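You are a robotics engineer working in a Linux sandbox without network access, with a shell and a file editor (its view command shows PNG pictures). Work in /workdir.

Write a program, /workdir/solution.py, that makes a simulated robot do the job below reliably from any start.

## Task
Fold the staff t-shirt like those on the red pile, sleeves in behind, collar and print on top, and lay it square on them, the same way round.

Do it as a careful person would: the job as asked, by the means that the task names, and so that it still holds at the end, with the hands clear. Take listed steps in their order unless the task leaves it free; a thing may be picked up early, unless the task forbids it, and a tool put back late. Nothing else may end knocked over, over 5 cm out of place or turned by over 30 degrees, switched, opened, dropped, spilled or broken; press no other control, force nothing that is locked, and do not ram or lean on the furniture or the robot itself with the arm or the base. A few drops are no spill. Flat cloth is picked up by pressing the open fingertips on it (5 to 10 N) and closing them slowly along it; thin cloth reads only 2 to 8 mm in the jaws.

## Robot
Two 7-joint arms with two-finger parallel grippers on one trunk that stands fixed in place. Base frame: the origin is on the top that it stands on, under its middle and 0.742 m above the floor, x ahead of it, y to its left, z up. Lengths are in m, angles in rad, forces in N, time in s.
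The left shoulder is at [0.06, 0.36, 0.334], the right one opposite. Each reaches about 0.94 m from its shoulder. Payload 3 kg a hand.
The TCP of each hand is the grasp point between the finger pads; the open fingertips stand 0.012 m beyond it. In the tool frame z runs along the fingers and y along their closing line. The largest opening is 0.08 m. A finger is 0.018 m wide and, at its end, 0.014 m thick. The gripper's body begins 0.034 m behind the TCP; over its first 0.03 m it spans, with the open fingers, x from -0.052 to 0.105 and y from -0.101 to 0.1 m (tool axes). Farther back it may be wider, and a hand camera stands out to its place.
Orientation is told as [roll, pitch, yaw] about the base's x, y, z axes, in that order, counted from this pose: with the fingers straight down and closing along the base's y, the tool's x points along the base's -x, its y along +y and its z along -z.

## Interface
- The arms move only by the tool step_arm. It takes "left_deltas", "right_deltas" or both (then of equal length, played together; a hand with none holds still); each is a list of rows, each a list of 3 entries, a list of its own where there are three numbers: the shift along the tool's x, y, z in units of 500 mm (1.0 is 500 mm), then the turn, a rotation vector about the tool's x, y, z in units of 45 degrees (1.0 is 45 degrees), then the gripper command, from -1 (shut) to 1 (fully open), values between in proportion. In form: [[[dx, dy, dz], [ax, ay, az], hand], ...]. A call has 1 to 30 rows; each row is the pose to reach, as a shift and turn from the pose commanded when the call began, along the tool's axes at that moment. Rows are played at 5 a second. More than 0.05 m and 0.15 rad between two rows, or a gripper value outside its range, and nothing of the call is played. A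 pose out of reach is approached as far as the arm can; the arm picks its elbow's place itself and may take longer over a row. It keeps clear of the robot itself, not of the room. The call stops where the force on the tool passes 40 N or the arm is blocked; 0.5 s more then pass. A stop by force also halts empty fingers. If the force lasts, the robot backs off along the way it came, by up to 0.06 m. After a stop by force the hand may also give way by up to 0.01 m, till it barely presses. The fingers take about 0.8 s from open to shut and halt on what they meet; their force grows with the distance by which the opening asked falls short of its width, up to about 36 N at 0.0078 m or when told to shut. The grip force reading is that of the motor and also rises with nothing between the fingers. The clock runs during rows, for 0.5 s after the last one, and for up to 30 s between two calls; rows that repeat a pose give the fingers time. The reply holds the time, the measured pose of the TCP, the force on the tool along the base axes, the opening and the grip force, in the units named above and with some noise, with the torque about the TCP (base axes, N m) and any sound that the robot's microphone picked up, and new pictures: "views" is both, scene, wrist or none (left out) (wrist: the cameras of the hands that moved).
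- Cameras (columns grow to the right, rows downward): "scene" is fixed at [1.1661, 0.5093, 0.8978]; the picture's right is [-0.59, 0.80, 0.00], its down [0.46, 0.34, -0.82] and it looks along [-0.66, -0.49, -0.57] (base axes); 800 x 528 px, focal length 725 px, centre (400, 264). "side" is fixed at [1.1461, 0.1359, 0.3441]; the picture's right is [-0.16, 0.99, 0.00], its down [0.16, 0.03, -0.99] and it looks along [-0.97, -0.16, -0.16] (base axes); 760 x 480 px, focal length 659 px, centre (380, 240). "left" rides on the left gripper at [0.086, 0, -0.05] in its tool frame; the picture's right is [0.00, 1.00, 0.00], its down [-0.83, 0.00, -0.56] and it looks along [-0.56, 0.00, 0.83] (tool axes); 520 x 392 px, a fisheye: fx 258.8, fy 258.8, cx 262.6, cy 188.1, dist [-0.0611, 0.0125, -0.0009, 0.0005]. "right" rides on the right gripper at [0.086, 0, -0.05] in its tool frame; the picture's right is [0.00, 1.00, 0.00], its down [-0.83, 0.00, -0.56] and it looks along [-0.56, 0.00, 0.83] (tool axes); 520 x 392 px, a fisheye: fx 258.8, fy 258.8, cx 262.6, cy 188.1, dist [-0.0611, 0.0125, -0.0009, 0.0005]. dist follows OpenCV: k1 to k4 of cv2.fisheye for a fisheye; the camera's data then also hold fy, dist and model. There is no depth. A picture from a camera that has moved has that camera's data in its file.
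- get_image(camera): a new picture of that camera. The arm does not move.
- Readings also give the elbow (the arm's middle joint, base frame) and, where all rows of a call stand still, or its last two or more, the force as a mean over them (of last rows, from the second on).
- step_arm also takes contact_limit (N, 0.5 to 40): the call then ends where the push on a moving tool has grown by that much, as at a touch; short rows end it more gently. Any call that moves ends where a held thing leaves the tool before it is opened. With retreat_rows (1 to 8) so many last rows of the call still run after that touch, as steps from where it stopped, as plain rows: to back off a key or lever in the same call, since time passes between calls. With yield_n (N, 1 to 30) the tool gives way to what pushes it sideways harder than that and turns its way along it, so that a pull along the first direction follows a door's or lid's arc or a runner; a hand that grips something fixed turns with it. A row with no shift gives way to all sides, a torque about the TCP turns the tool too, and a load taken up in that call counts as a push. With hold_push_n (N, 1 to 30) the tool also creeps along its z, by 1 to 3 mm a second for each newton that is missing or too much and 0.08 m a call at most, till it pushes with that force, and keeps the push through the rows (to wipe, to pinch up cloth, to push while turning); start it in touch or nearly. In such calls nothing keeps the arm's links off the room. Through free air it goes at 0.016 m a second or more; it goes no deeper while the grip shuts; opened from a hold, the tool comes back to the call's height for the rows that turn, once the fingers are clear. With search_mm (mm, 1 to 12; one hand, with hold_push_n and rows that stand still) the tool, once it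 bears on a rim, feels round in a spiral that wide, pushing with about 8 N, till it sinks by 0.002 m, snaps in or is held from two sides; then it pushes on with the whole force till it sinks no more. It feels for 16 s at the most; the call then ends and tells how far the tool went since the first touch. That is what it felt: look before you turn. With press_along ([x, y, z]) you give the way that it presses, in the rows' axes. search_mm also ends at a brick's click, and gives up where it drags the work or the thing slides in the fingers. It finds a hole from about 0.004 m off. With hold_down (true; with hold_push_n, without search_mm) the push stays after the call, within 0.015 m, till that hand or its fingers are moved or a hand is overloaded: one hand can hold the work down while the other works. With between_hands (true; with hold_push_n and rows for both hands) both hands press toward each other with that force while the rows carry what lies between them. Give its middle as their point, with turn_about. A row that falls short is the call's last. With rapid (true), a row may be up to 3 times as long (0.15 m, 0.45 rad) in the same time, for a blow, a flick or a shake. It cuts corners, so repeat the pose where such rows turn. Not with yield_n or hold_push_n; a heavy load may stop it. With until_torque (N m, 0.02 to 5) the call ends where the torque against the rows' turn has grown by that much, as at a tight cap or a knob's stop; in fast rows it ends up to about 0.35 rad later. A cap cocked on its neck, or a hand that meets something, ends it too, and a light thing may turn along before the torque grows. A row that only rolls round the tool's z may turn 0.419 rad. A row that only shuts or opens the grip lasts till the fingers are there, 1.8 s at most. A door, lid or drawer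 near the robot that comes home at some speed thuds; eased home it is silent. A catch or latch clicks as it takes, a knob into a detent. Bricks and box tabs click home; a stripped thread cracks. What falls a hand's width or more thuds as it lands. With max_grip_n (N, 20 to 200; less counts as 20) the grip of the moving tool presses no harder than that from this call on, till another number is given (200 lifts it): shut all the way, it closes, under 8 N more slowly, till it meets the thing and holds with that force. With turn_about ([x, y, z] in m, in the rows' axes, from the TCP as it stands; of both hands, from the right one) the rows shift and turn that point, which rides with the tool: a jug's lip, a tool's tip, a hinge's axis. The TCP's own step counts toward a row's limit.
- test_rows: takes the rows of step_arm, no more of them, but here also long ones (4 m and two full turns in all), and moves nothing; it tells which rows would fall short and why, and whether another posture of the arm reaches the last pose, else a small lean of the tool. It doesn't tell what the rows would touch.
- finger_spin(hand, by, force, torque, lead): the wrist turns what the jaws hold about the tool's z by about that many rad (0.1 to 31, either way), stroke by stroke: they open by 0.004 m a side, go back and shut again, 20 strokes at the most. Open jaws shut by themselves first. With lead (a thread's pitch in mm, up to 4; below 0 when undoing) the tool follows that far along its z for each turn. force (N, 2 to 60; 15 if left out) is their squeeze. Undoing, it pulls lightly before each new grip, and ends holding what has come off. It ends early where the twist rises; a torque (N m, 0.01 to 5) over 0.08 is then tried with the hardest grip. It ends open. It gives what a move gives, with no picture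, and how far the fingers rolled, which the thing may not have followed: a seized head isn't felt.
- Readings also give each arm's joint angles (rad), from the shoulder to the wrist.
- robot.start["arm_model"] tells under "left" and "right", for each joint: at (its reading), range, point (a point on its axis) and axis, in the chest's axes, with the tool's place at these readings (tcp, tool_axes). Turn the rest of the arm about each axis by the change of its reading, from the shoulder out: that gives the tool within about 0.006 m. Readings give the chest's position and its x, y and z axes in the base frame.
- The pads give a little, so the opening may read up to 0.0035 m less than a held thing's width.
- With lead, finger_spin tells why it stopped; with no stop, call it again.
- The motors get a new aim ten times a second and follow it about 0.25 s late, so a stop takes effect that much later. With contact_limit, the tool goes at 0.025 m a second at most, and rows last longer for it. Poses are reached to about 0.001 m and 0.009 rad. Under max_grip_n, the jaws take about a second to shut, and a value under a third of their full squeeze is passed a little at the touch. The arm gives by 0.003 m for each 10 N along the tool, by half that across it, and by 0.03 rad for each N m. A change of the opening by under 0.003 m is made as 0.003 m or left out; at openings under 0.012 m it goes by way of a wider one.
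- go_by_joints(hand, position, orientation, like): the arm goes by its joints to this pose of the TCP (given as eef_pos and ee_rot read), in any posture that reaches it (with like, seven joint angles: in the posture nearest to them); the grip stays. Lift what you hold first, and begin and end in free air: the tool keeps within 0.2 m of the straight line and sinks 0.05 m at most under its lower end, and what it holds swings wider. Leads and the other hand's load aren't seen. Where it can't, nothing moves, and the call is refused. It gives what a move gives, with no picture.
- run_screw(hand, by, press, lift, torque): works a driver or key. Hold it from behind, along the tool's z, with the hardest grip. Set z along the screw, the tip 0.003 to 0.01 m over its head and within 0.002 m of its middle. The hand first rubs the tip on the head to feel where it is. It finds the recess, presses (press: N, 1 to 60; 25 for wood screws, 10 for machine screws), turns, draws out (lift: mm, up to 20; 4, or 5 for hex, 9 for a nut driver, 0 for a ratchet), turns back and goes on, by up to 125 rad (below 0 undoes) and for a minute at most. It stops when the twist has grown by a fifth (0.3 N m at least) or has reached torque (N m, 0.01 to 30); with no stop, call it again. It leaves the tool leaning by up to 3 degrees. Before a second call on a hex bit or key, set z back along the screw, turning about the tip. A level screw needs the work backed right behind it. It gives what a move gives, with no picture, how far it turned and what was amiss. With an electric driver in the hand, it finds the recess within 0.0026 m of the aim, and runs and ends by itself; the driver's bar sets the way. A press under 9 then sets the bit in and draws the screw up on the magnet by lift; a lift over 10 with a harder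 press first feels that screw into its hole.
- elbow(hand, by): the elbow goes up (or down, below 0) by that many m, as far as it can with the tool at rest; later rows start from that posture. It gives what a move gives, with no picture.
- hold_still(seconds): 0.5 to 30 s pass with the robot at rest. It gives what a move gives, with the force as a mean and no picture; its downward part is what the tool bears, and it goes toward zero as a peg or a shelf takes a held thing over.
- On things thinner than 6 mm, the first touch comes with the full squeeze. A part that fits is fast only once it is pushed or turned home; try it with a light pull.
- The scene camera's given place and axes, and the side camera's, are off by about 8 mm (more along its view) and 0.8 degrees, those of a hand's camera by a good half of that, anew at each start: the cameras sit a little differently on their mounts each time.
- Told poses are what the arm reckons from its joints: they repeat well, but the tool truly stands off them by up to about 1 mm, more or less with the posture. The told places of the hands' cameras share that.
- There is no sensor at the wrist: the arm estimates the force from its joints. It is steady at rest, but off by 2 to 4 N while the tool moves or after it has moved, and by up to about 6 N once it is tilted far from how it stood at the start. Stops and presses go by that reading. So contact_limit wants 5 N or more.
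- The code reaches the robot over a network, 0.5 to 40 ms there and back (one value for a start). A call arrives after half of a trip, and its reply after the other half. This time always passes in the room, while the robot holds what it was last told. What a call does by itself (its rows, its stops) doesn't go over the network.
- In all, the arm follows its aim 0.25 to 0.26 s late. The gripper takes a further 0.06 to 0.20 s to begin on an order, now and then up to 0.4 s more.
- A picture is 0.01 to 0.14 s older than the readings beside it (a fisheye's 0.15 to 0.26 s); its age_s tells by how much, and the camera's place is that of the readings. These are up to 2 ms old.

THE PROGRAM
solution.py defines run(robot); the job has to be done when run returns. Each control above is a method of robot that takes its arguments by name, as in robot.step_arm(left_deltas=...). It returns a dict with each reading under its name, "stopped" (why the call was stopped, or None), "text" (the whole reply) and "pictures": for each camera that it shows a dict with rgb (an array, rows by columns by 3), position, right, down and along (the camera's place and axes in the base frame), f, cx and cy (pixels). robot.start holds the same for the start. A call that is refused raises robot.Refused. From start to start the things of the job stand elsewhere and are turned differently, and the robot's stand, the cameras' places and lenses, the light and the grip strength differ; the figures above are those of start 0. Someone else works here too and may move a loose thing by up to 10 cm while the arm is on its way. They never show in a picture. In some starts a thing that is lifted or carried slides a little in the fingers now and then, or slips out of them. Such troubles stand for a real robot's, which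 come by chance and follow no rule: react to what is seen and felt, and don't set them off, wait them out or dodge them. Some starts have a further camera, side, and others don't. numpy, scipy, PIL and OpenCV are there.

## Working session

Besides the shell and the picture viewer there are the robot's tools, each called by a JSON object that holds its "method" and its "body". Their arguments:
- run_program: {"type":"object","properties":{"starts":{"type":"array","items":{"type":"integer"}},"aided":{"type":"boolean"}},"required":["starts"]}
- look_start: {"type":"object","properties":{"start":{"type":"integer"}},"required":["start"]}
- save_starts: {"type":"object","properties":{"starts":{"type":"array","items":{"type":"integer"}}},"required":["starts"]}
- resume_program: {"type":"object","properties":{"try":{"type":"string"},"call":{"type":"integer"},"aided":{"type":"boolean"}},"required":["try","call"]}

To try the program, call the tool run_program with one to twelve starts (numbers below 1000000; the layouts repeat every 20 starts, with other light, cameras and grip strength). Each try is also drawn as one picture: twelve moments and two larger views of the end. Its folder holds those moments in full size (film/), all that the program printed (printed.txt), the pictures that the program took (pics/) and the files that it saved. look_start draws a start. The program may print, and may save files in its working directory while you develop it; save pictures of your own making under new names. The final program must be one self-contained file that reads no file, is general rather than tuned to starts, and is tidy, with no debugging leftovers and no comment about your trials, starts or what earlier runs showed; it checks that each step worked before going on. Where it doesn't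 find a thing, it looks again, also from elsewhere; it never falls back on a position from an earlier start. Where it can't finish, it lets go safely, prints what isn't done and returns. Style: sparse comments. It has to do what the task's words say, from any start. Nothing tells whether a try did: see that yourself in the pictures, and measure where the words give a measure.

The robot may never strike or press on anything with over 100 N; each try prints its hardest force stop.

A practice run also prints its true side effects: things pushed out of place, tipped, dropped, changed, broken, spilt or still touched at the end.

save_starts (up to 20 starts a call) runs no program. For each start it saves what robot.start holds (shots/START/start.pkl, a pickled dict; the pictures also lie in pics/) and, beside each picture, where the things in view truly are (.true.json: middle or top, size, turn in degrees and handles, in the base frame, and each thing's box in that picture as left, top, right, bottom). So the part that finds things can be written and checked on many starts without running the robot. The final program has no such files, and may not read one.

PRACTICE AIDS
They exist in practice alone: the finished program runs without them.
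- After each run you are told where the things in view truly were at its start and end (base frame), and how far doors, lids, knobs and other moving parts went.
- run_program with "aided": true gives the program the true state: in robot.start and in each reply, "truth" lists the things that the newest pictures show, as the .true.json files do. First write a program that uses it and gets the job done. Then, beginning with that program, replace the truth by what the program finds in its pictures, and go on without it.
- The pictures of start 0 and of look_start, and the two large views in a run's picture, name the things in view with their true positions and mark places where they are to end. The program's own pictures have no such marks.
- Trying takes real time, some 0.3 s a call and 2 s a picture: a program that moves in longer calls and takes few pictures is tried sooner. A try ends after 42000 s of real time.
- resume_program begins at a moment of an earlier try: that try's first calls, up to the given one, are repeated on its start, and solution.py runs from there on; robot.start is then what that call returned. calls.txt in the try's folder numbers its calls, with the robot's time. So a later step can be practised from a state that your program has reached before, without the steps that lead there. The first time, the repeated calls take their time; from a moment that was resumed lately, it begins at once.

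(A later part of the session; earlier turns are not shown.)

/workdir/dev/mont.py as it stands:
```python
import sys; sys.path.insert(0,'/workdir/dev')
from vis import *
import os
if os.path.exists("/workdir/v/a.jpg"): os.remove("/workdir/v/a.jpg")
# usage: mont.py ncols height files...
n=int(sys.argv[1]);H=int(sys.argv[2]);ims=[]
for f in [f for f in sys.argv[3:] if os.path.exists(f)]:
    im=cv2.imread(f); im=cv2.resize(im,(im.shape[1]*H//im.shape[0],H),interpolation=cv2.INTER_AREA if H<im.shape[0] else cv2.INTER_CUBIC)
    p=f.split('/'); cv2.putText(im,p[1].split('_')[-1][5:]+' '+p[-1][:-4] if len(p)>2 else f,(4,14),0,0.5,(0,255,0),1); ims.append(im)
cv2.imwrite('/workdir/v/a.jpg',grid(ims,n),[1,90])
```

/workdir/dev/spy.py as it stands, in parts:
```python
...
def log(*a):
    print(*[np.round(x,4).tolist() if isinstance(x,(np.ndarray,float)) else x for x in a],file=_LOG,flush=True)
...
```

View /workdir/v/a.jpg

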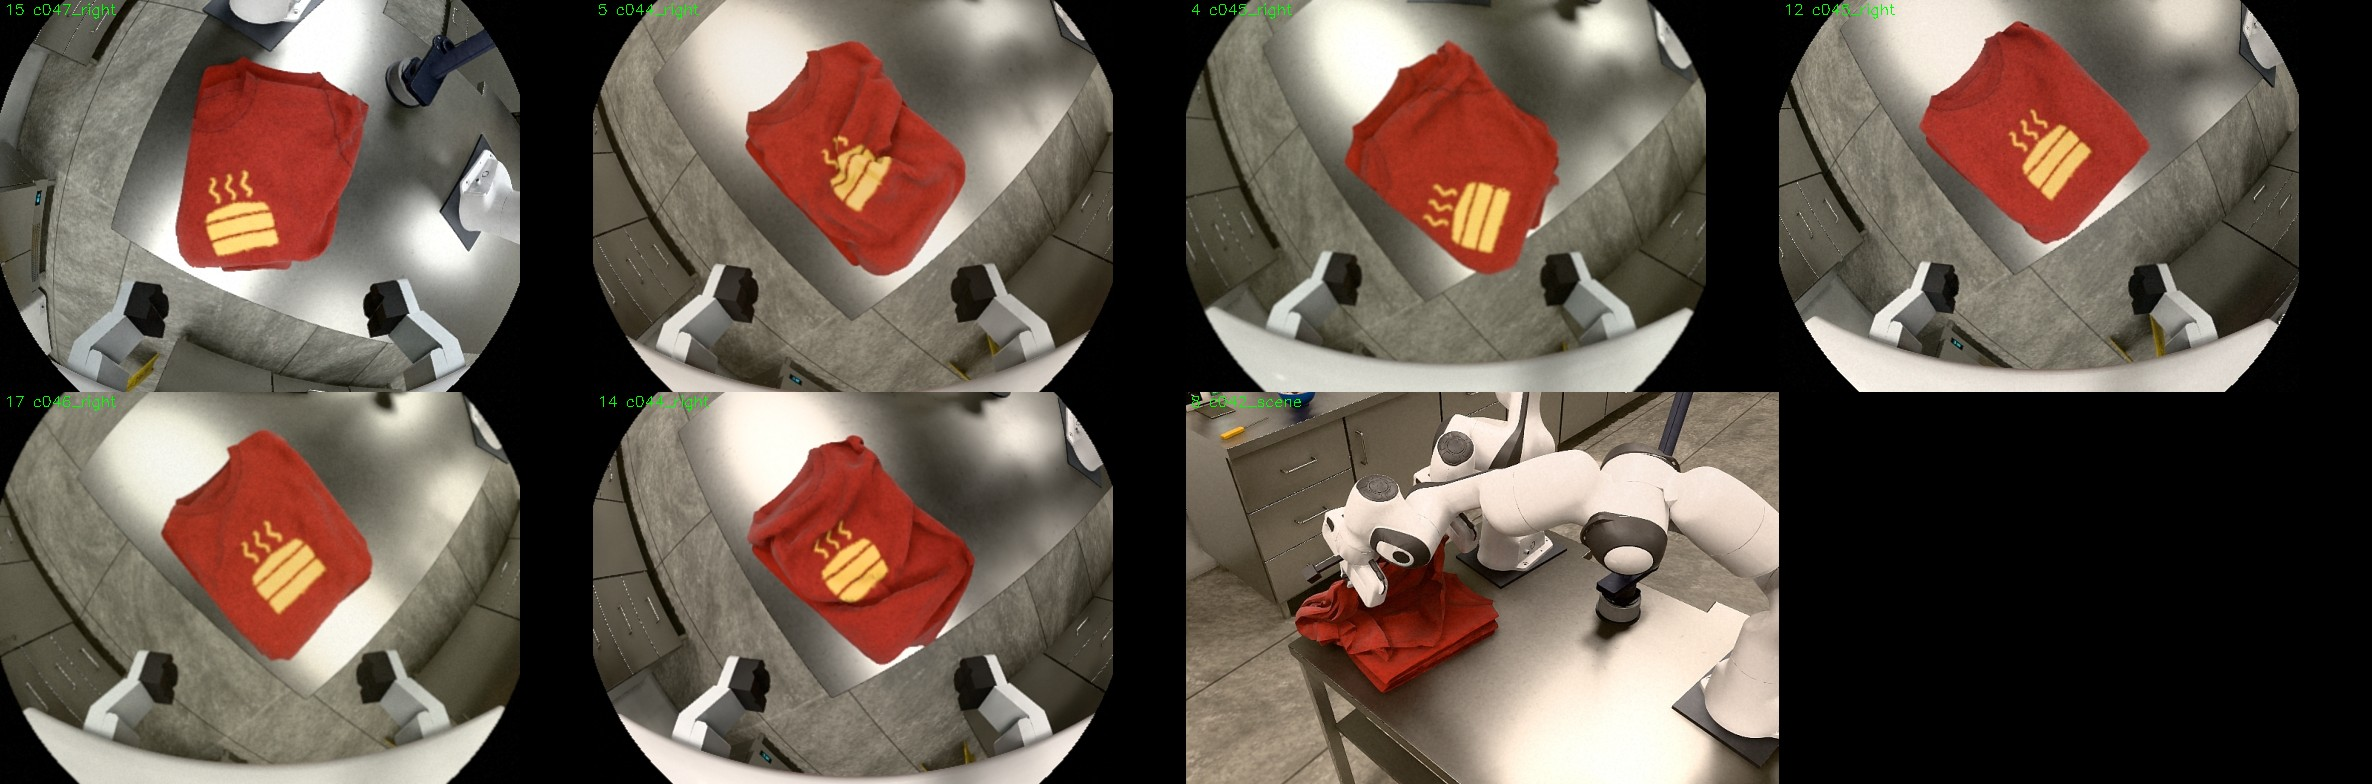

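```bash
cd /workdir && cat > dev/pick.py <<'E'
# pick.py run fnpattern index cam starts... -> prints picture files of the index-th call whose fn matches and has pictures
import sys,re,os,glob
def pick(run,pat,idx,cam,s):
    d=f'runs/{run}_start{s}'; c=[]
    for l in open(d+'/log.txt'):
        m=re.match(r'# (\d+) (\S+)',l)
        if m and re.search(pat,m[2]):
            fs=[f for k in(['left','right'] if cam=='hand' else [cam]) for f in glob.glob(f'{d}/c{int(m[1]):03d}_{k}.png')]
            if fs: c.append(fs[0])
    return c if idx=='all' else c[int(idx):][:1] if -len(c)<=int(idx) else []
if __name__=='__main__':
    print(*[f for s in sys.argv[5:] for i in sys.argv[3].split(',') for f in pick(*sys.argv[1:3],i,sys.argv[4],s)])
E
python3 dev/mont.py 4 392 $(python3 dev/pick.py 012 look/photo 5 hand 6 9 13 15 8 5 7 4 12 17 14 16)
```

```text
(no output)
```

View /workdir/v/a.jpg

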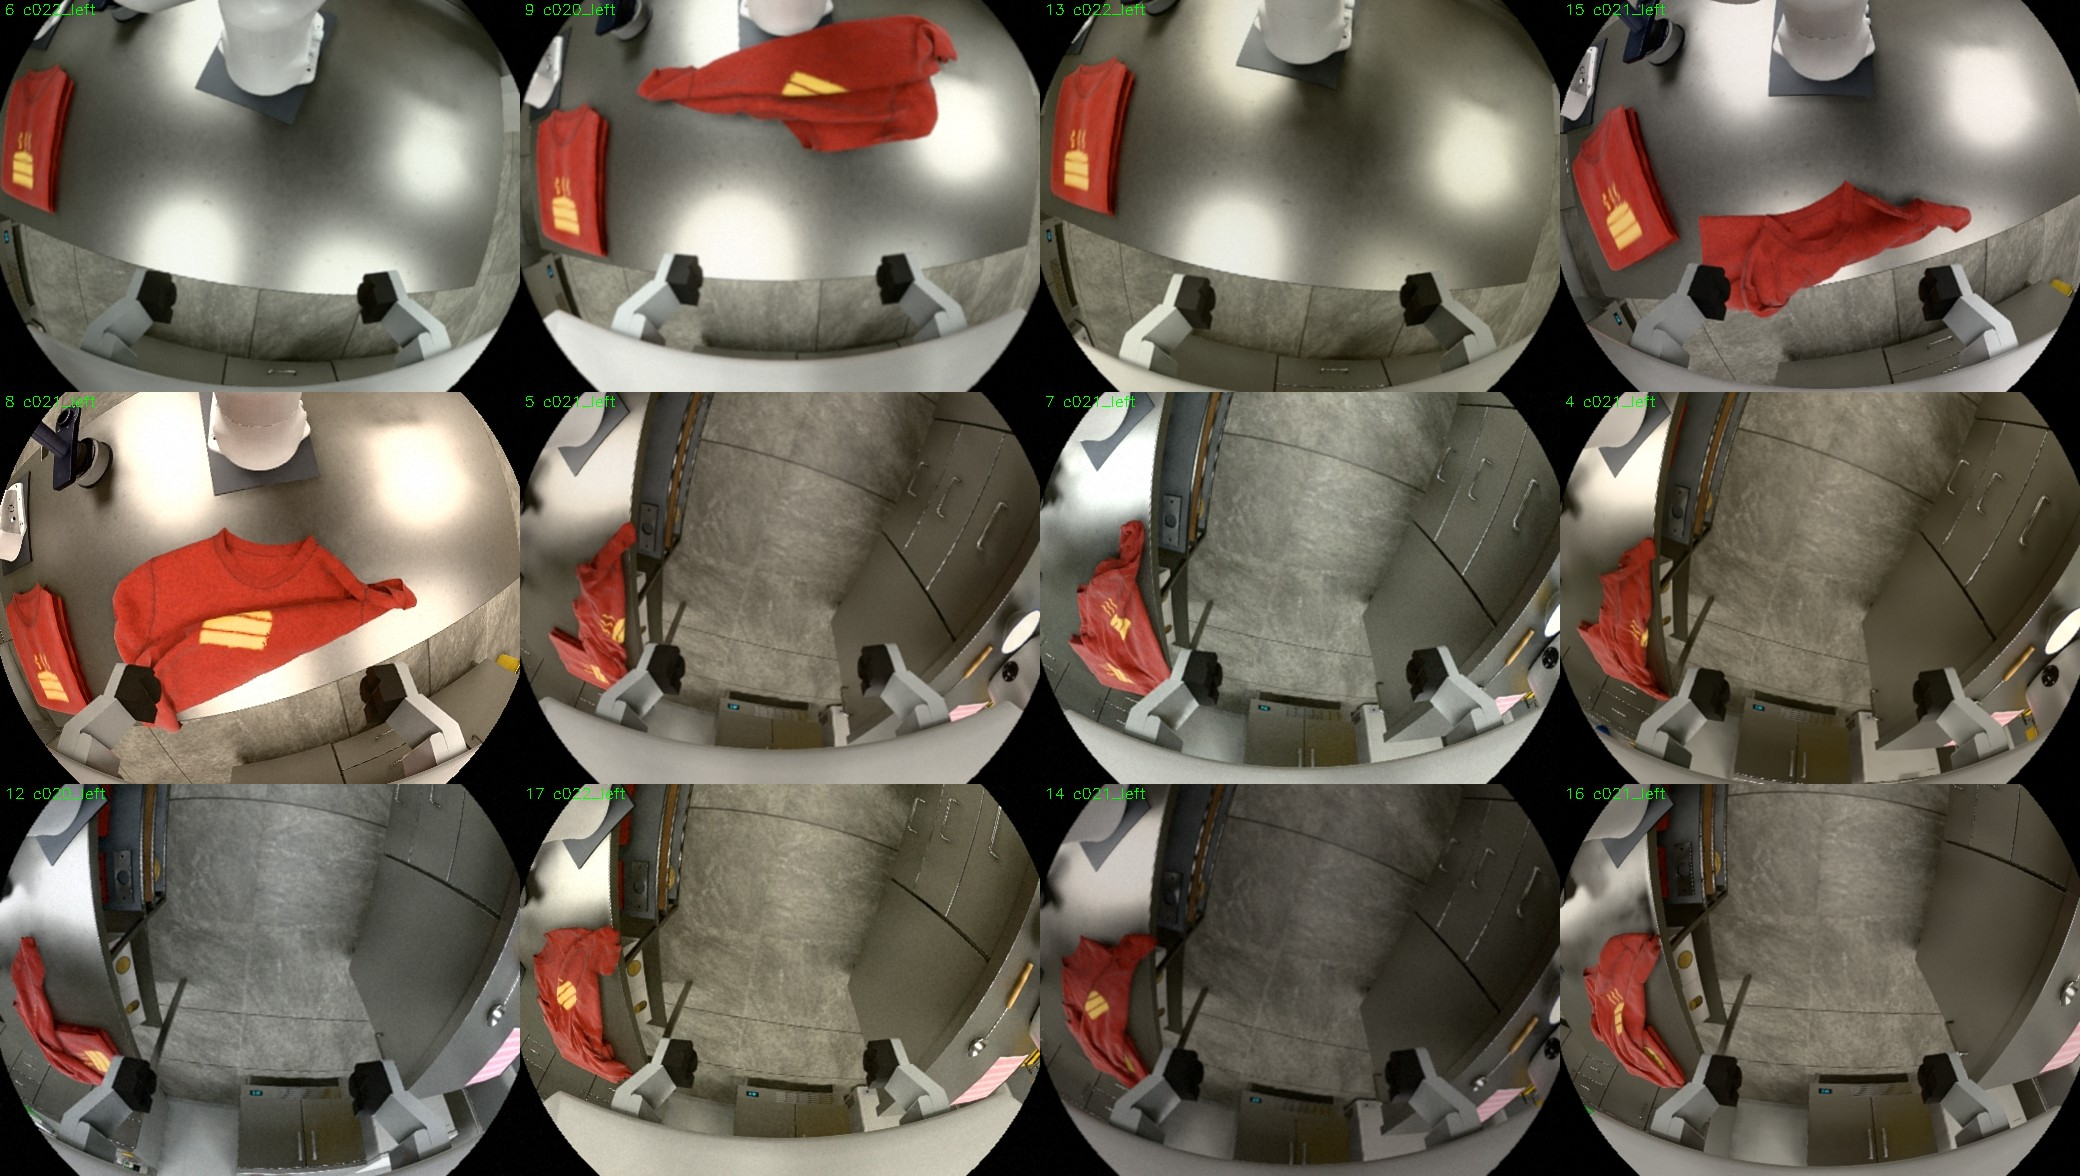

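```bash
cd /workdir && python3 dev/mont.py 4 392 $(python3 dev/pick.py 012 look/photo 5 right 5 7 4 12 17 14 16); cp v/a.jpg v/b.jpg;  python3 dev/mont.py 4 330 $(python3 dev/pick.py 012 '^spread$' 0 scene 6 9 13 15 8 5 7 4 12 17 14 16)
```

```text
(no output)
```

View /workdir/v/b.jpg

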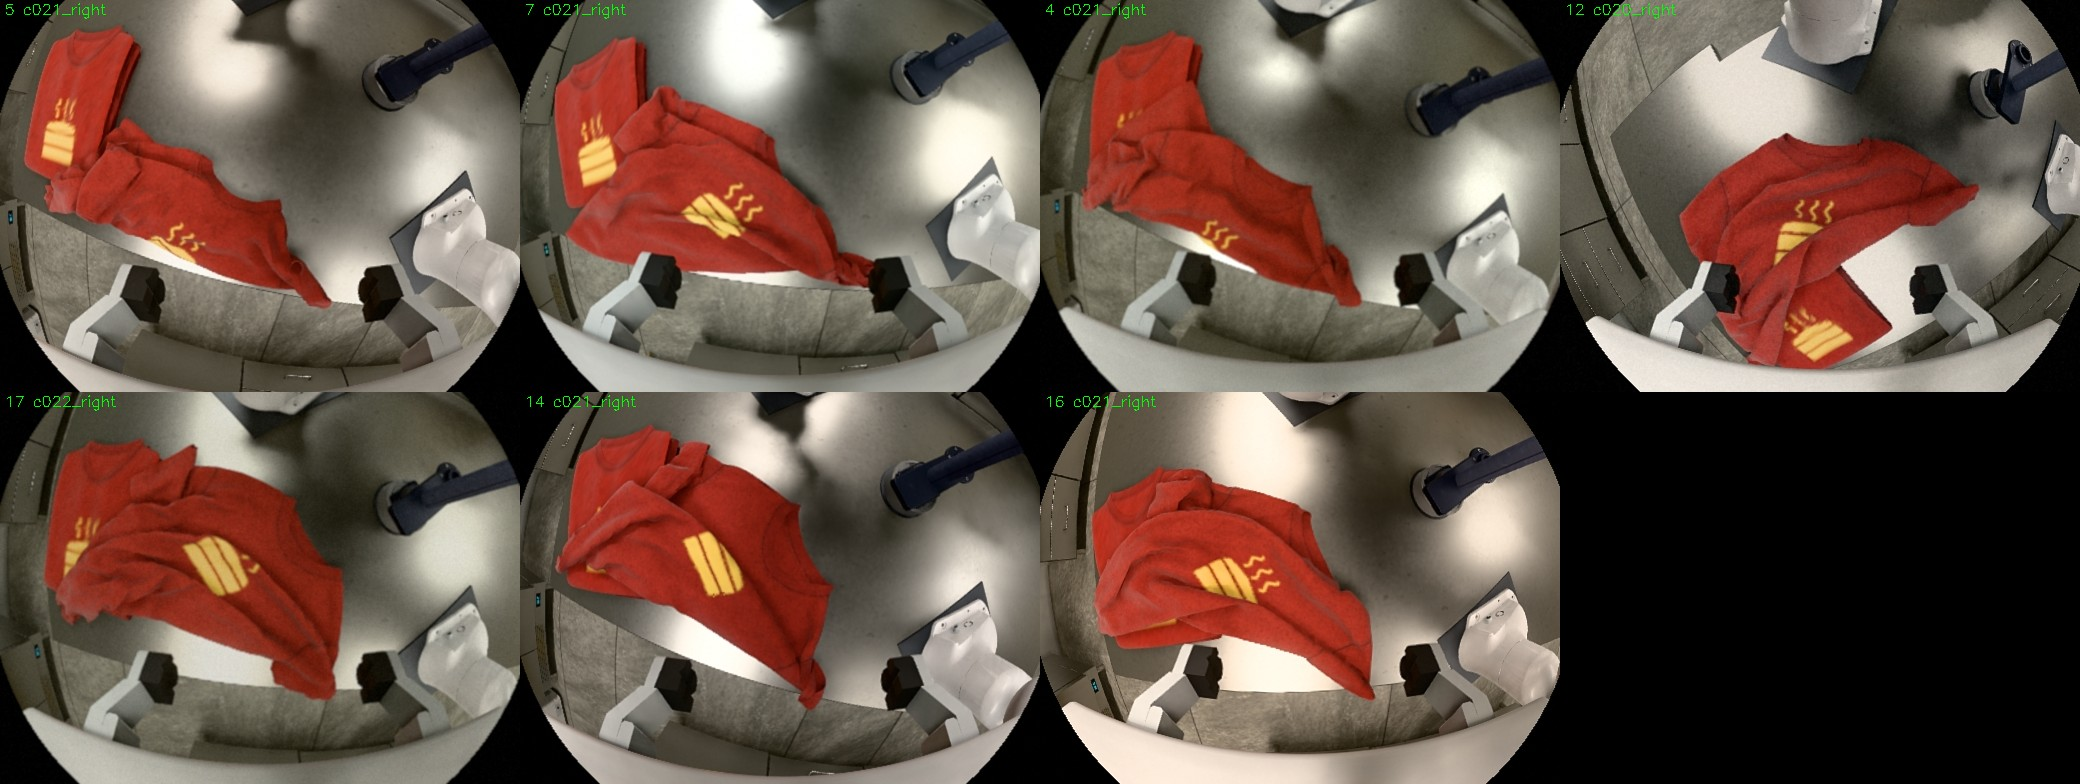

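View /workdir/v/a.jpg

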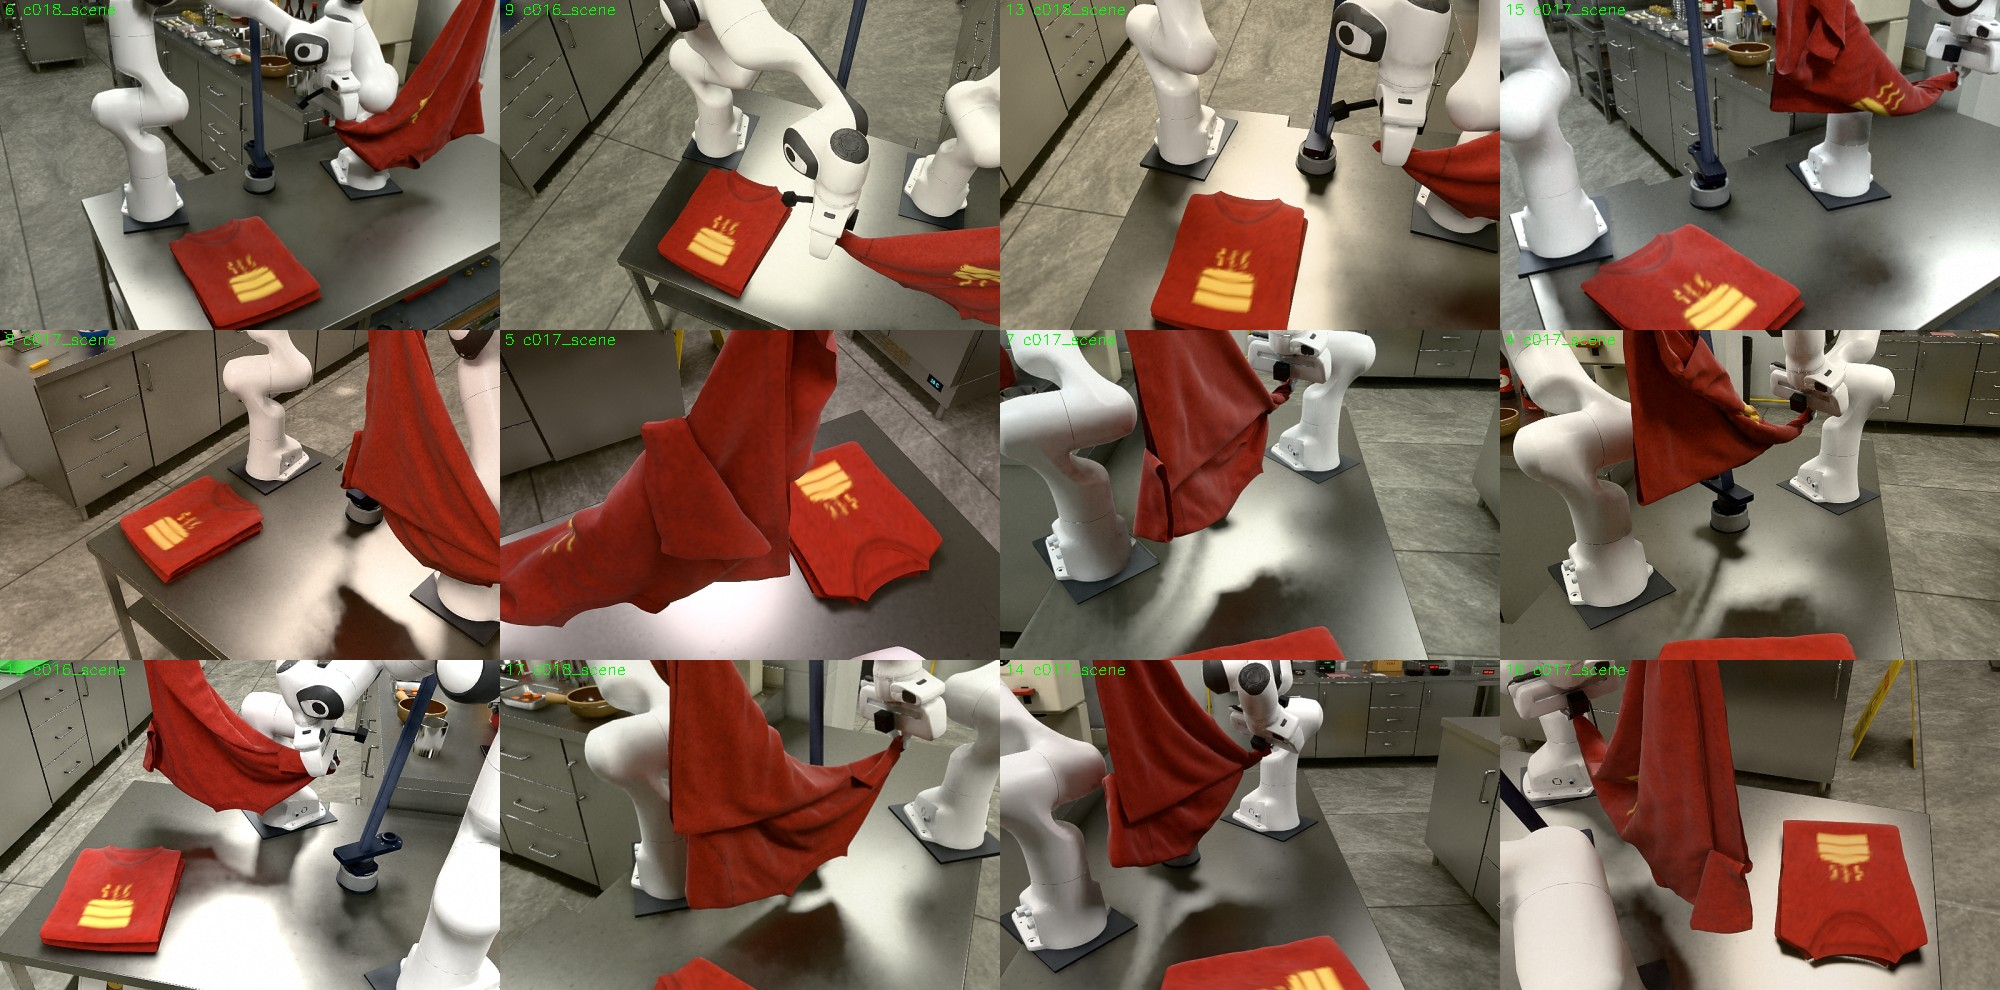

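```bash
cd /workdir && cat > dev/tr.py <<'E'
# tr.py run fnpattern starts...: truth keypoints after the matching calls
import sys,re,ast,numpy as np
def cm(p): return '('+','.join(str(int(round(x*100))) for x in p)+')'
for s in sys.argv[3:]:
    print('==',s); cur=None
    for l in open(f'runs/{sys.argv[1]}_start{s}/log.txt'):
        m=re.match(r'# (\d+) (\S+)',l)
        if m: cur=l if re.search(sys.argv[2],m[2]) else None
        elif cur and l.startswith('   truth'):
            t=ast.literal_eval(l[9:]); hs=' '.join(h+cm(ast.literal_eval(p))+f'w{float(w)*1000:.0f}' for h,p,w in re.findall(r'([lr])(\[.*?\]) w([\d.]+)',cur))
            print(cur.split()[1],hs,*[n+cm(c) for n,c in zip(('H0','H1','S2','S3'),t['own_corners'])],'N'+cm(t['neck']))
E
python3 dev/tr.py 012 '^spread$' 6 9 13 15 8 5 7 4 12 17 14 16;  python3 dev/tr.py 012 'take_lowest' 6 9 13 15 8 5 7 4 12 17 14 16 | awk '/==/{if(l)print l; printf "%s ",$2; l=""} !/==/{l=$0} END{print l}'; for s in 6 9 13 15 8 5 7 4 12 17 14 16; do grep -h '^corner' runs/012_start$s/log.txt; done
```

```text
== 6
15 l(9,66,69)w3 r(16,15,29)w6 H0(8,69,69) H1(7,67,28) S2(16,14,29) S3(10,70,19) N(15,41,9)
18 r(16,15,29)w6 H0(8,69,69) H1(10,68,28) S2(16,14,29) S3(14,70,19) N(15,41,9)
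19 l(34,72,43)w3 r(41,18,3)w6 H0(32,76,43) H1(32,72,3) S2(41,16,3) S3(32,73,-1) N(23,43,-1)
20 l(41,77,10)w3 r(41,18,3)w6 H0(40,80,10) H1(34,70,1) S2(41,16,3) S3(33,73,-1) N(23,43,-1)
21 l(41,77,10)w80 r(41,18,3)w80 H0(45,60,-45) H1(43,73,-2) S2(39,18,1) S3(39,74,-1) N(25,46,-1)
== 9
15 l(48,62,70)w3 r(46,7,29)w5 H0(47,66,70) H1(50,60,30) S2(46,6,29) S3(51,67,23) N(46,35,13)
16 r(46,6,29)w5 H0(47,66,70) H1(48,60,30) S2(46,6,29) S3(48,63,21) N(45,34,13)
17 l(23,62,43)w3 r(21,7,3)w5 H0(22,67,44) H1(23,60,4) S2(20,6,3) S3(29,63,0) N(29,32,0)
18 l(12,66,10)w3 r(21,7,4)w5 H0(10,71,10) H1(25,60,0) S2(20,6,3) S3(29,63,0) N(29,32,0)
19 l(12,66,10)w80 r(21,7,3)w79 H0(19,69,6) H1(25,60,0) S2(18,5,1) S3(29,63,0) N(29,32,0)
== 13
15 l(15,70,69)w3 r(22,15,29)w5 H0(14,74,69) H1(13,69,27) S2(22,14,28) S3(14,72,19) N(16,42,11)
18 r(22,15,29)w5 H0(14,74,69) H1(15,69,27) S2(22,14,28) S3(18,73,19) N(17,42,11)
19 l(40,72,43)w3 r(47,18,3)w5 H0(39,76,43) H1(37,71,2) S2(47,17,2) S3(36,75,-1) N(28,43,-1)
20 l(47,77,10)w3 r(47,18,3)w5 H0(46,81,10) H1(39,70,2) S2(47,17,2) S3(37,75,-1) N(28,43,-1)
21 l(47,77,10)w80 r(47,18,3)w80 H0(49,80,8) H1(40,71,2) S2(46,16,1) S3(37,76,-1) N(28,44,-1)
== 15
15 l(13,61,29)w4 r(19,10,69)w3 H0(19,7,66) H1(18,9,30) S2(13,62,27) S3(21,15,55) N(13,30,28)
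17 l(13,61,29)w4 H0(19,7,66) H1(17,9,29) S2(13,62,27) S3(22,16,53) N(18,31,28)
18 l(38,65,3)w4 r(44,10,43)w3 H0(44,7,41) H1(43,12,3) S2(38,66,1) S3(51,26,19) N(37,34,2)
19 l(38,65,3)w4 r(57,8,10)w3 H0(57,5,8) H1(38,12,0) S2(38,66,1) S3(58,28,-3) N(35,34,-1)
20 l(38,65,3)w80 r(57,8,10)w80 H0(63,12,-21) H1(38,12,0) S2(40,66,0) S3(58,29,-4) N(36,34,-1)
== 8
15 l(17,59,29)w4 r(15,4,69)w3 H0(14,1,66) H1(16,6,22) S2(18,60,29) S3(16,2,21) N(16,33,13)
17 l(17,59,29)w4 H0(14,1,66) H1(16,6,22) S2(18,60,29) S3(16,4,20) N(16,33,13)
18 l(42,59,3)w4 r(40,4,43)w3 H0(40,1,40) H1(36,5,-1) S2(42,60,3) S3(35,2,-1) N(26,33,-1)
19 l(42,59,3)w4 r(59,-1,10)w3 H0(59,-4,7) H1(36,6,-1) S2(42,60,3) S3(35,2,-1) N(26,33,-1)
20 l(42,59,3)w79 r(59,-1,10)w80 H0(62,-1,-10) H1(36,6,-1) S2(42,60,2) S3(35,2,-1) N(26,33,-1)
== 5
15 l(11,21,29)w5 r(26,-28,69)w3 H0(24,-31,66) H1(23,-29,27) S2(10,23,29) S3(17,-19,38) N(17,-6,21)
17 l(11,21,29)w5 H0(24,-31,66) H1(25,-28,27) S2(10,23,29) S3(18,-18,38) N(17,-5,21)
18 l(34,30,3)w5 r(50,-23,43)w3 H0(48,-26,40) H1(47,-23,1) S2(34,31,2) S3(42,-13,13) N(37,1,0)
19 l(34,30,3)w5 r(77,-19,10)w3 H0(74,-23,7) H1(47,-22,0) S2(34,31,2) S3(47,-13,3) N(37,1,0)
20 l(34,29,3)w80 r(77,-19,10)w80 H0(72,-23,6) H1(47,-22,0) S2(35,31,0) S3(47,-13,3) N(37,1,0)
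== 7
15 l(11,17,30)w4 r(32,-34,70)w3 H0(33,-38,69) H1(28,-33,28) S2(10,19,30) S3(31,-37,20) N(19,-7,13)
17 l(11,17,30)w4 H0(33,-38,69) H1(31,-32,28) S2(10,19,31) S3(31,-34,19) N(20,-6,13)
18 l(34,27,4)w4 r(55,-24,44)w3 H0(56,-28,43) H1(49,-23,4) S2(33,30,4) S3(46,-27,0) N(34,1,0)
19 l(34,27,4)w4 r(78,-18,11)w3 H0(80,-22,10) H1(49,-22,3) S2(33,30,4) S3(46,-27,0) N(34,1,0)
20 l(34,27,4)w80 r(78,-18,11)w80 H0(78,-22,0) H1(49,-22,3) S2(31,29,2) S3(46,-27,0) N(34,1,0)
== 4
15 l(10,18,30)w4 r(20,-32,69)w3 H0(22,-34,68) H1(18,-34,27) S2(10,19,30) S3(13,-27,53) N(10,-12,24)
17 l(10,18,30)w4 H0(22,-34,68) H1(20,-34,27) S2(10,19,30) S3(13,-26,52) N(11,-12,23)
18 l(34,25,4)w4 r(46,-29,44)w3 H0(47,-31,42) H1(37,-29,4) S2(34,26,4) S3(39,-24,26) N(33,-7,0)
19 l(34,24,4)w4 r(74,-27,10)w3 H0(75,-29,9) H1(36,-29,4) S2(34,26,4) S3(56,-28,5) N(33,-6,0)
20 l(34,24,4)w80 r(74,-27,10)w80 H0(75,-30,1) H1(37,-29,4) S2(33,26,2) S3(55,-28,4) N(33,-6,0)
== 12
15 l(3,-13,29)w4 r(40,-54,69)w3 H0(42,-57,69) H1(39,-44,50) S2(2,-12,29) S3(42,-55,15) N(21,-33,8)
16 l(3,-13,29)w4 H0(42,-57,69) H1(39,-45,49) S2(2,-12,29) S3(43,-53,15) N(21,-32,8)
17 l(21,4,3)w4 r(58,-37,43)w3 H0(60,-39,43) H1(59,-36,4) S2(20,5,2) S3(51,-45,0) N(26,-26,0)
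18 l(21,4,3)w4 r(80,-22,10)w3 H0(82,-25,10) H1(59,-35,4) S2(20,5,2) S3(51,-45,0) N(26,-26,0)
19 l(21,4,3)w80 r(80,-22,10)w80 H0(83,-22,0) H1(59,-35,4) S2(21,5,2) S3(51,-45,0) N(26,-26,0)
== 17
16 l(8,14,29)w4 r(23,-34,69)w2 H0(22,-38,65) H1(24,-35,27) S2(7,16,30) S3(18,-36,10) N(15,-7,5)
18 l(8,14,29)w4 H0(22,-38,65) H1(26,-35,27) S2(7,16,30) S3(18,-32,10) N(16,-6,5)
19 l(31,22,3)w4 r(48,-30,43)w2 H0(47,-33,39) H1(45,-29,3) S2(31,25,3) S3(28,-32,-1) N(19,-5,-1)
20 l(32,22,3)w4 r(76,-26,10)w2 H0(74,-29,6) H1(45,-29,3) S2(31,24,3) S3(28,-32,-1) N(19,-5,-1)
21 l(32,22,3)w80 r(76,-26,10)w80 H0(73,-28,0) H1(45,-29,3) S2(33,25,0) S3(28,-32,-1) N(19,-5,-1)
== 14
15 l(12,24,29)w4 r(19,-30,69)w3 H0(20,-32,69) H1(20,-27,28) S2(11,25,29) S3(18,-31,18) N(12,-1,12)
17 l(12,24,29)w4 H0(20,-32,69) H1(19,-28,28) S2(12,25,29) S3(16,-30,18) N(12,-1,12)
18 l(36,28,3)w4 r(44,-26,43)w3 H0(44,-29,43) H1(38,-24,4) S2(36,29,2) S3(30,-28,0) N(23,1,0)
19 l(36,28,3)w4 r(72,-27,10)w3 H0(73,-29,10) H1(38,-24,4) S2(36,29,2) S3(30,-28,1) N(23,1,0)
20 l(36,28,3)w80 r(72,-27,10)w80 H0(74,-26,1) H1(38,-24,4) S2(37,29,2) S3(30,-28,1) N(23,1,0)
== 16
15 l(10,17,30)w6 r(25,-32,70)w3 H0(27,-35,70) H1(29,-34,28) S2(10,19,30) S3(25,-34,16) N(17,-7,8)
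17 l(10,17,30)w6 H0(27,-35,70) H1(30,-33,28) S2(10,19,30) S3(28,-35,16) N(18,-6,8)
18 l(33,26,4)w6 r(50,-27,44)w3 H0(52,-30,44) H1(50,-27,4) S2(33,27,3) S3(41,-30,4) N(26,-2,0)
19 l(33,26,4)w6 r(78,-23,10)w3 H0(79,-26,11) H1(50,-27,4) S2(33,27,3) S3(41,-30,4) N(26,-2,0)
20 l(33,26,3)w80 r(78,-23,10)w80 H0(81,-23,-3) H1(50,-27,4) S2(34,27,3) S3(41,-30,4) N(26,-2,0)
6 14 l(32,6,31)w3 H0(30,7,27) H1(42,-1,49) S2(39,-1,105) S3(46,0,39) N(36,-6,73)
9 14 l(36,7,33)w4 H0(36,7,28) H1(44,-2,50) S2(39,-1,105) S3(45,-3,39) N(34,-4,73)
13 14 l(34,8,32)w3 H0(34,9,28) H1(41,-1,50) S2(38,0,105) S3(45,-2,39) N(33,-4,73)
15 14 r(35,6,30)w3 H0(34,8,27) H1(35,-2,49) S2(39,-1,105) S3(37,-3,38) N(39,-9,73)
8 14 r(41,7,29)w3 H0(40,10,27) H1(40,4,48) S2(38,0,105) S3(39,-1,38) N(31,-8,73)
5 14 r(37,4,31)w3 H0(36,7,28) H1(38,-4,50) S2(39,0,105) S3(39,-6,39) N(29,-2,73)
7 14 r(40,5,31)w3 H0(39,5,27) H1(41,-6,50) S2(38,0,106) S3(40,-7,38) N(31,0,73)
4 14 r(37,6,29)w3 H0(37,7,27) H1(38,2,48) S2(38,0,105) S3(38,-2,38) N(38,-11,72)
12 14 r(34,3,29)w3 H0(33,3,26) H1(39,-3,48) S2(39,0,105) S3(42,-7,38) N(31,-6,72)
17 15 r(35,2,30)w2 H0(34,5,28) H1(42,3,49) S2(38,1,106) S3(39,-6,38) N(30,-2,72)
14 14 r(40,7,29)w3 H0(40,7,26) H1(38,2,48) S2(38,0,104) S3(37,-2,38) N(38,-10,72)
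16 14 r(34,1,29)w3 H0(34,1,26) H1(40,-2,48) S2(39,0,105) S3(43,-9,38) N(32,-4,73)
corner [0.3201, 0.0712, 0.285]
corner [0.3685, 0.0801, 0.305]
corner [0.3499, 0.0877, 0.295]
corner [0.3573, 0.0485, 0.28]
corner [0.411, 0.0642, 0.27]
corner [0.3794, 0.0324, 0.29]
corner [0.3996, 0.0431, 0.285]
corner [0.3746, 0.0516, 0.265]
corner [0.3425, 0.019, 0.27]
corner [0.3577, 0.0089, 0.28]
corner [0.3986, 0.0598, 0.265]
corner [0.3433, 0.0056, 0.27]
```

```bash
cd /workdir && python3 dev/mont.py 6 260 $(python3 dev/pick.py 012 take_lowest all hand 15 5 4 7 16 12 17 14 )
```

```text
(no output)
```

View /workdir/v/a.jpg

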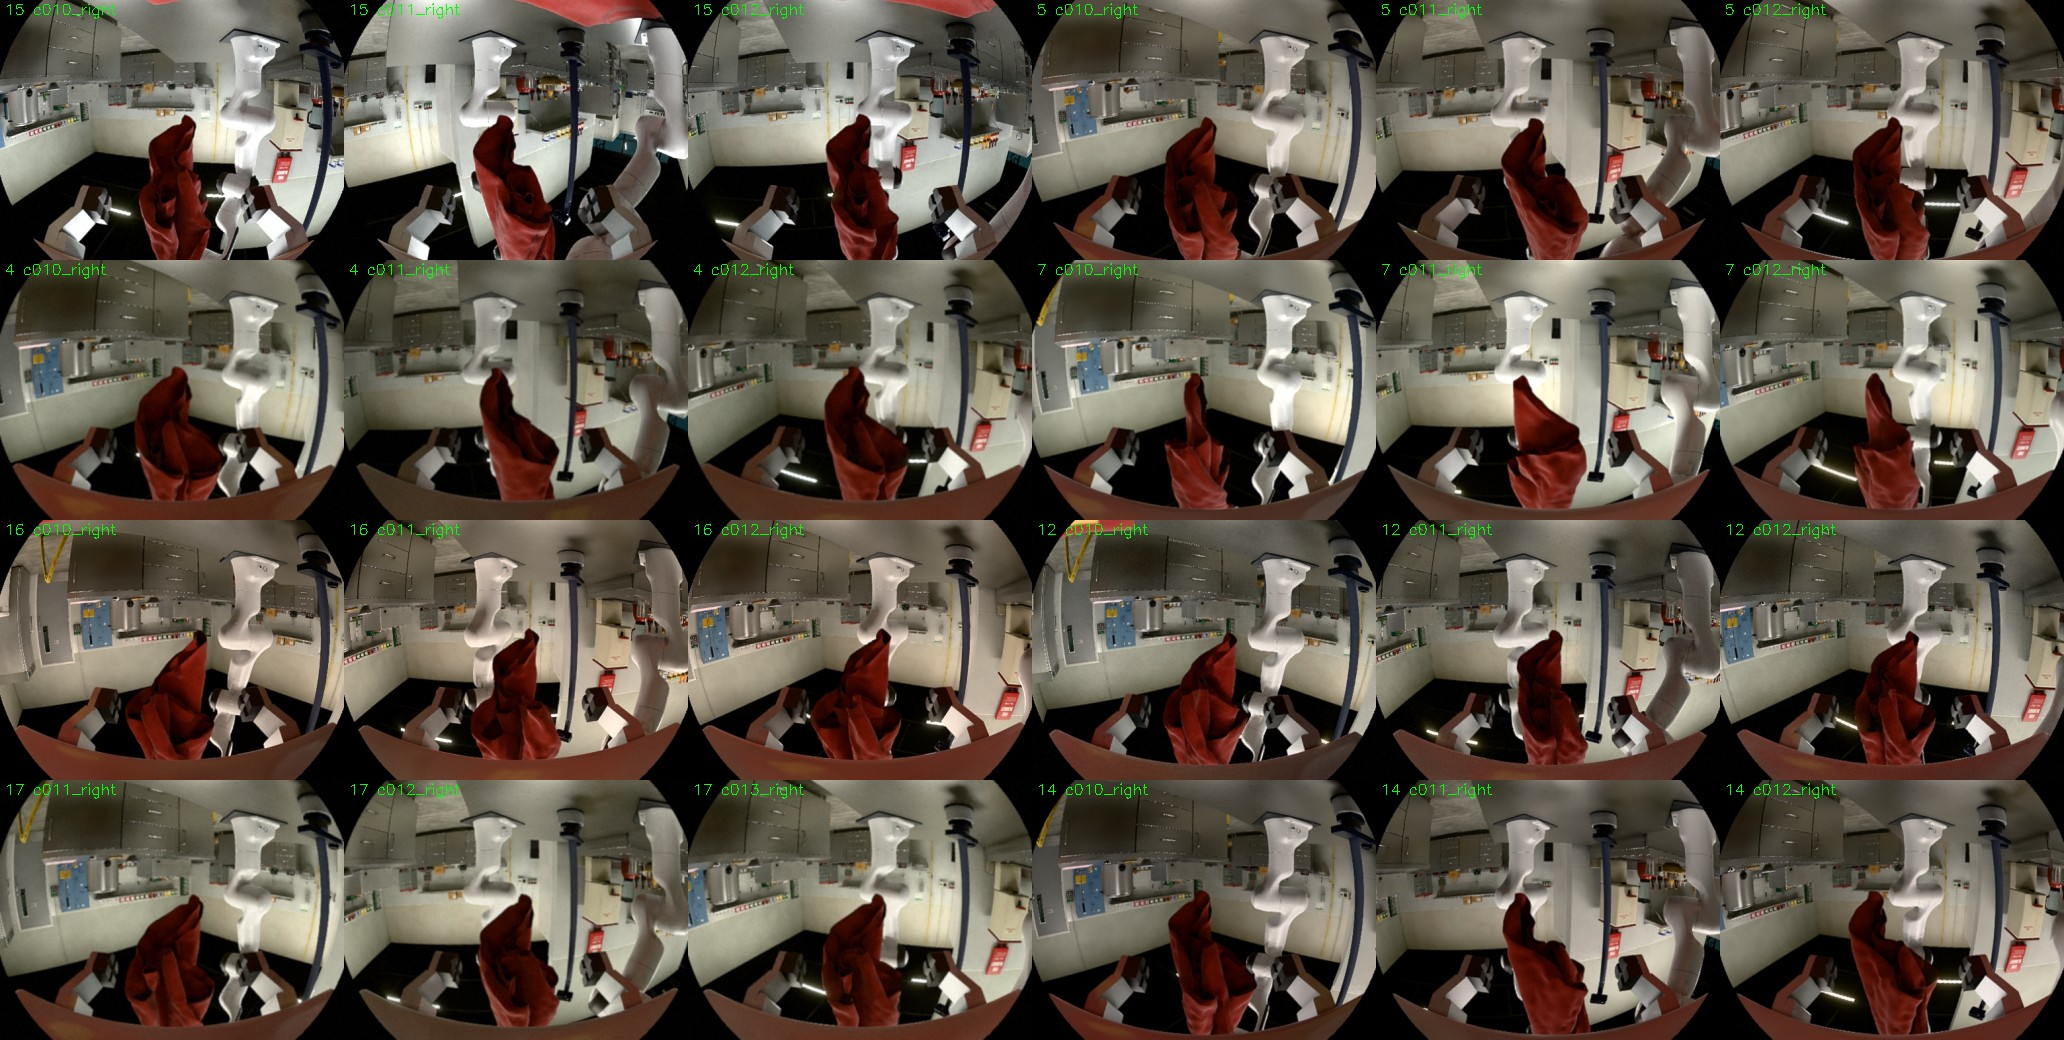

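```bash
cd /workdir && python3 dev/tr.py 010 '^spread$' 19 9 5 7 12 14 17 | grep -A1 == | grep -v '^--'; python3 dev/mont.py 3 480 runs/012_start{15,4,5}/c01{7,8}_scene.png
```

```text
== 19
13 l(55,51,70)w4 r(36,-1,27)w6 H0(55,54,67) H1(54,44,28) S2(37,0,27) S3(53,49,20) N(44,20,12)
== 9
13 l(50,63,70)w3 r(45,7,26)w6 H0(51,66,68) H1(50,56,27) S2(46,8,27) S3(49,62,19) N(47,31,11)
== 5
13 l(21,21,26)w5 r(31,-35,71)w3 H0(32,-37,69) H1(29,-28,28) S2(21,21,26) S3(32,-33,20) N(28,-2,12)
== 7
13 l(21,24,27)w5 r(30,-27,66)w2 H0(31,-29,67) H1(30,-29,23) S2(21,25,26) S3(24,-28,14) N(25,-1,5)
== 12
13 l(21,22,26)w4 r(32,-35,70)w4 H0(31,-38,70) H1(31,-26,29) S2(22,21,26) S3(30,-28,36) N(23,-3,20)
== 14
13 l(21,26,26)w4 r(26,-31,71)w3 H0(26,-34,71) H1(29,-21,31) S2(21,25,26) S3(26,-28,19) N(24,3,12)
== 17
13 l(15,10,26)w6 r(24,-42,66)w4 H0(25,-44,68) H1(25,-43,24) S2(15,11,26) S3(21,-45,14) N(22,-15,6)
```

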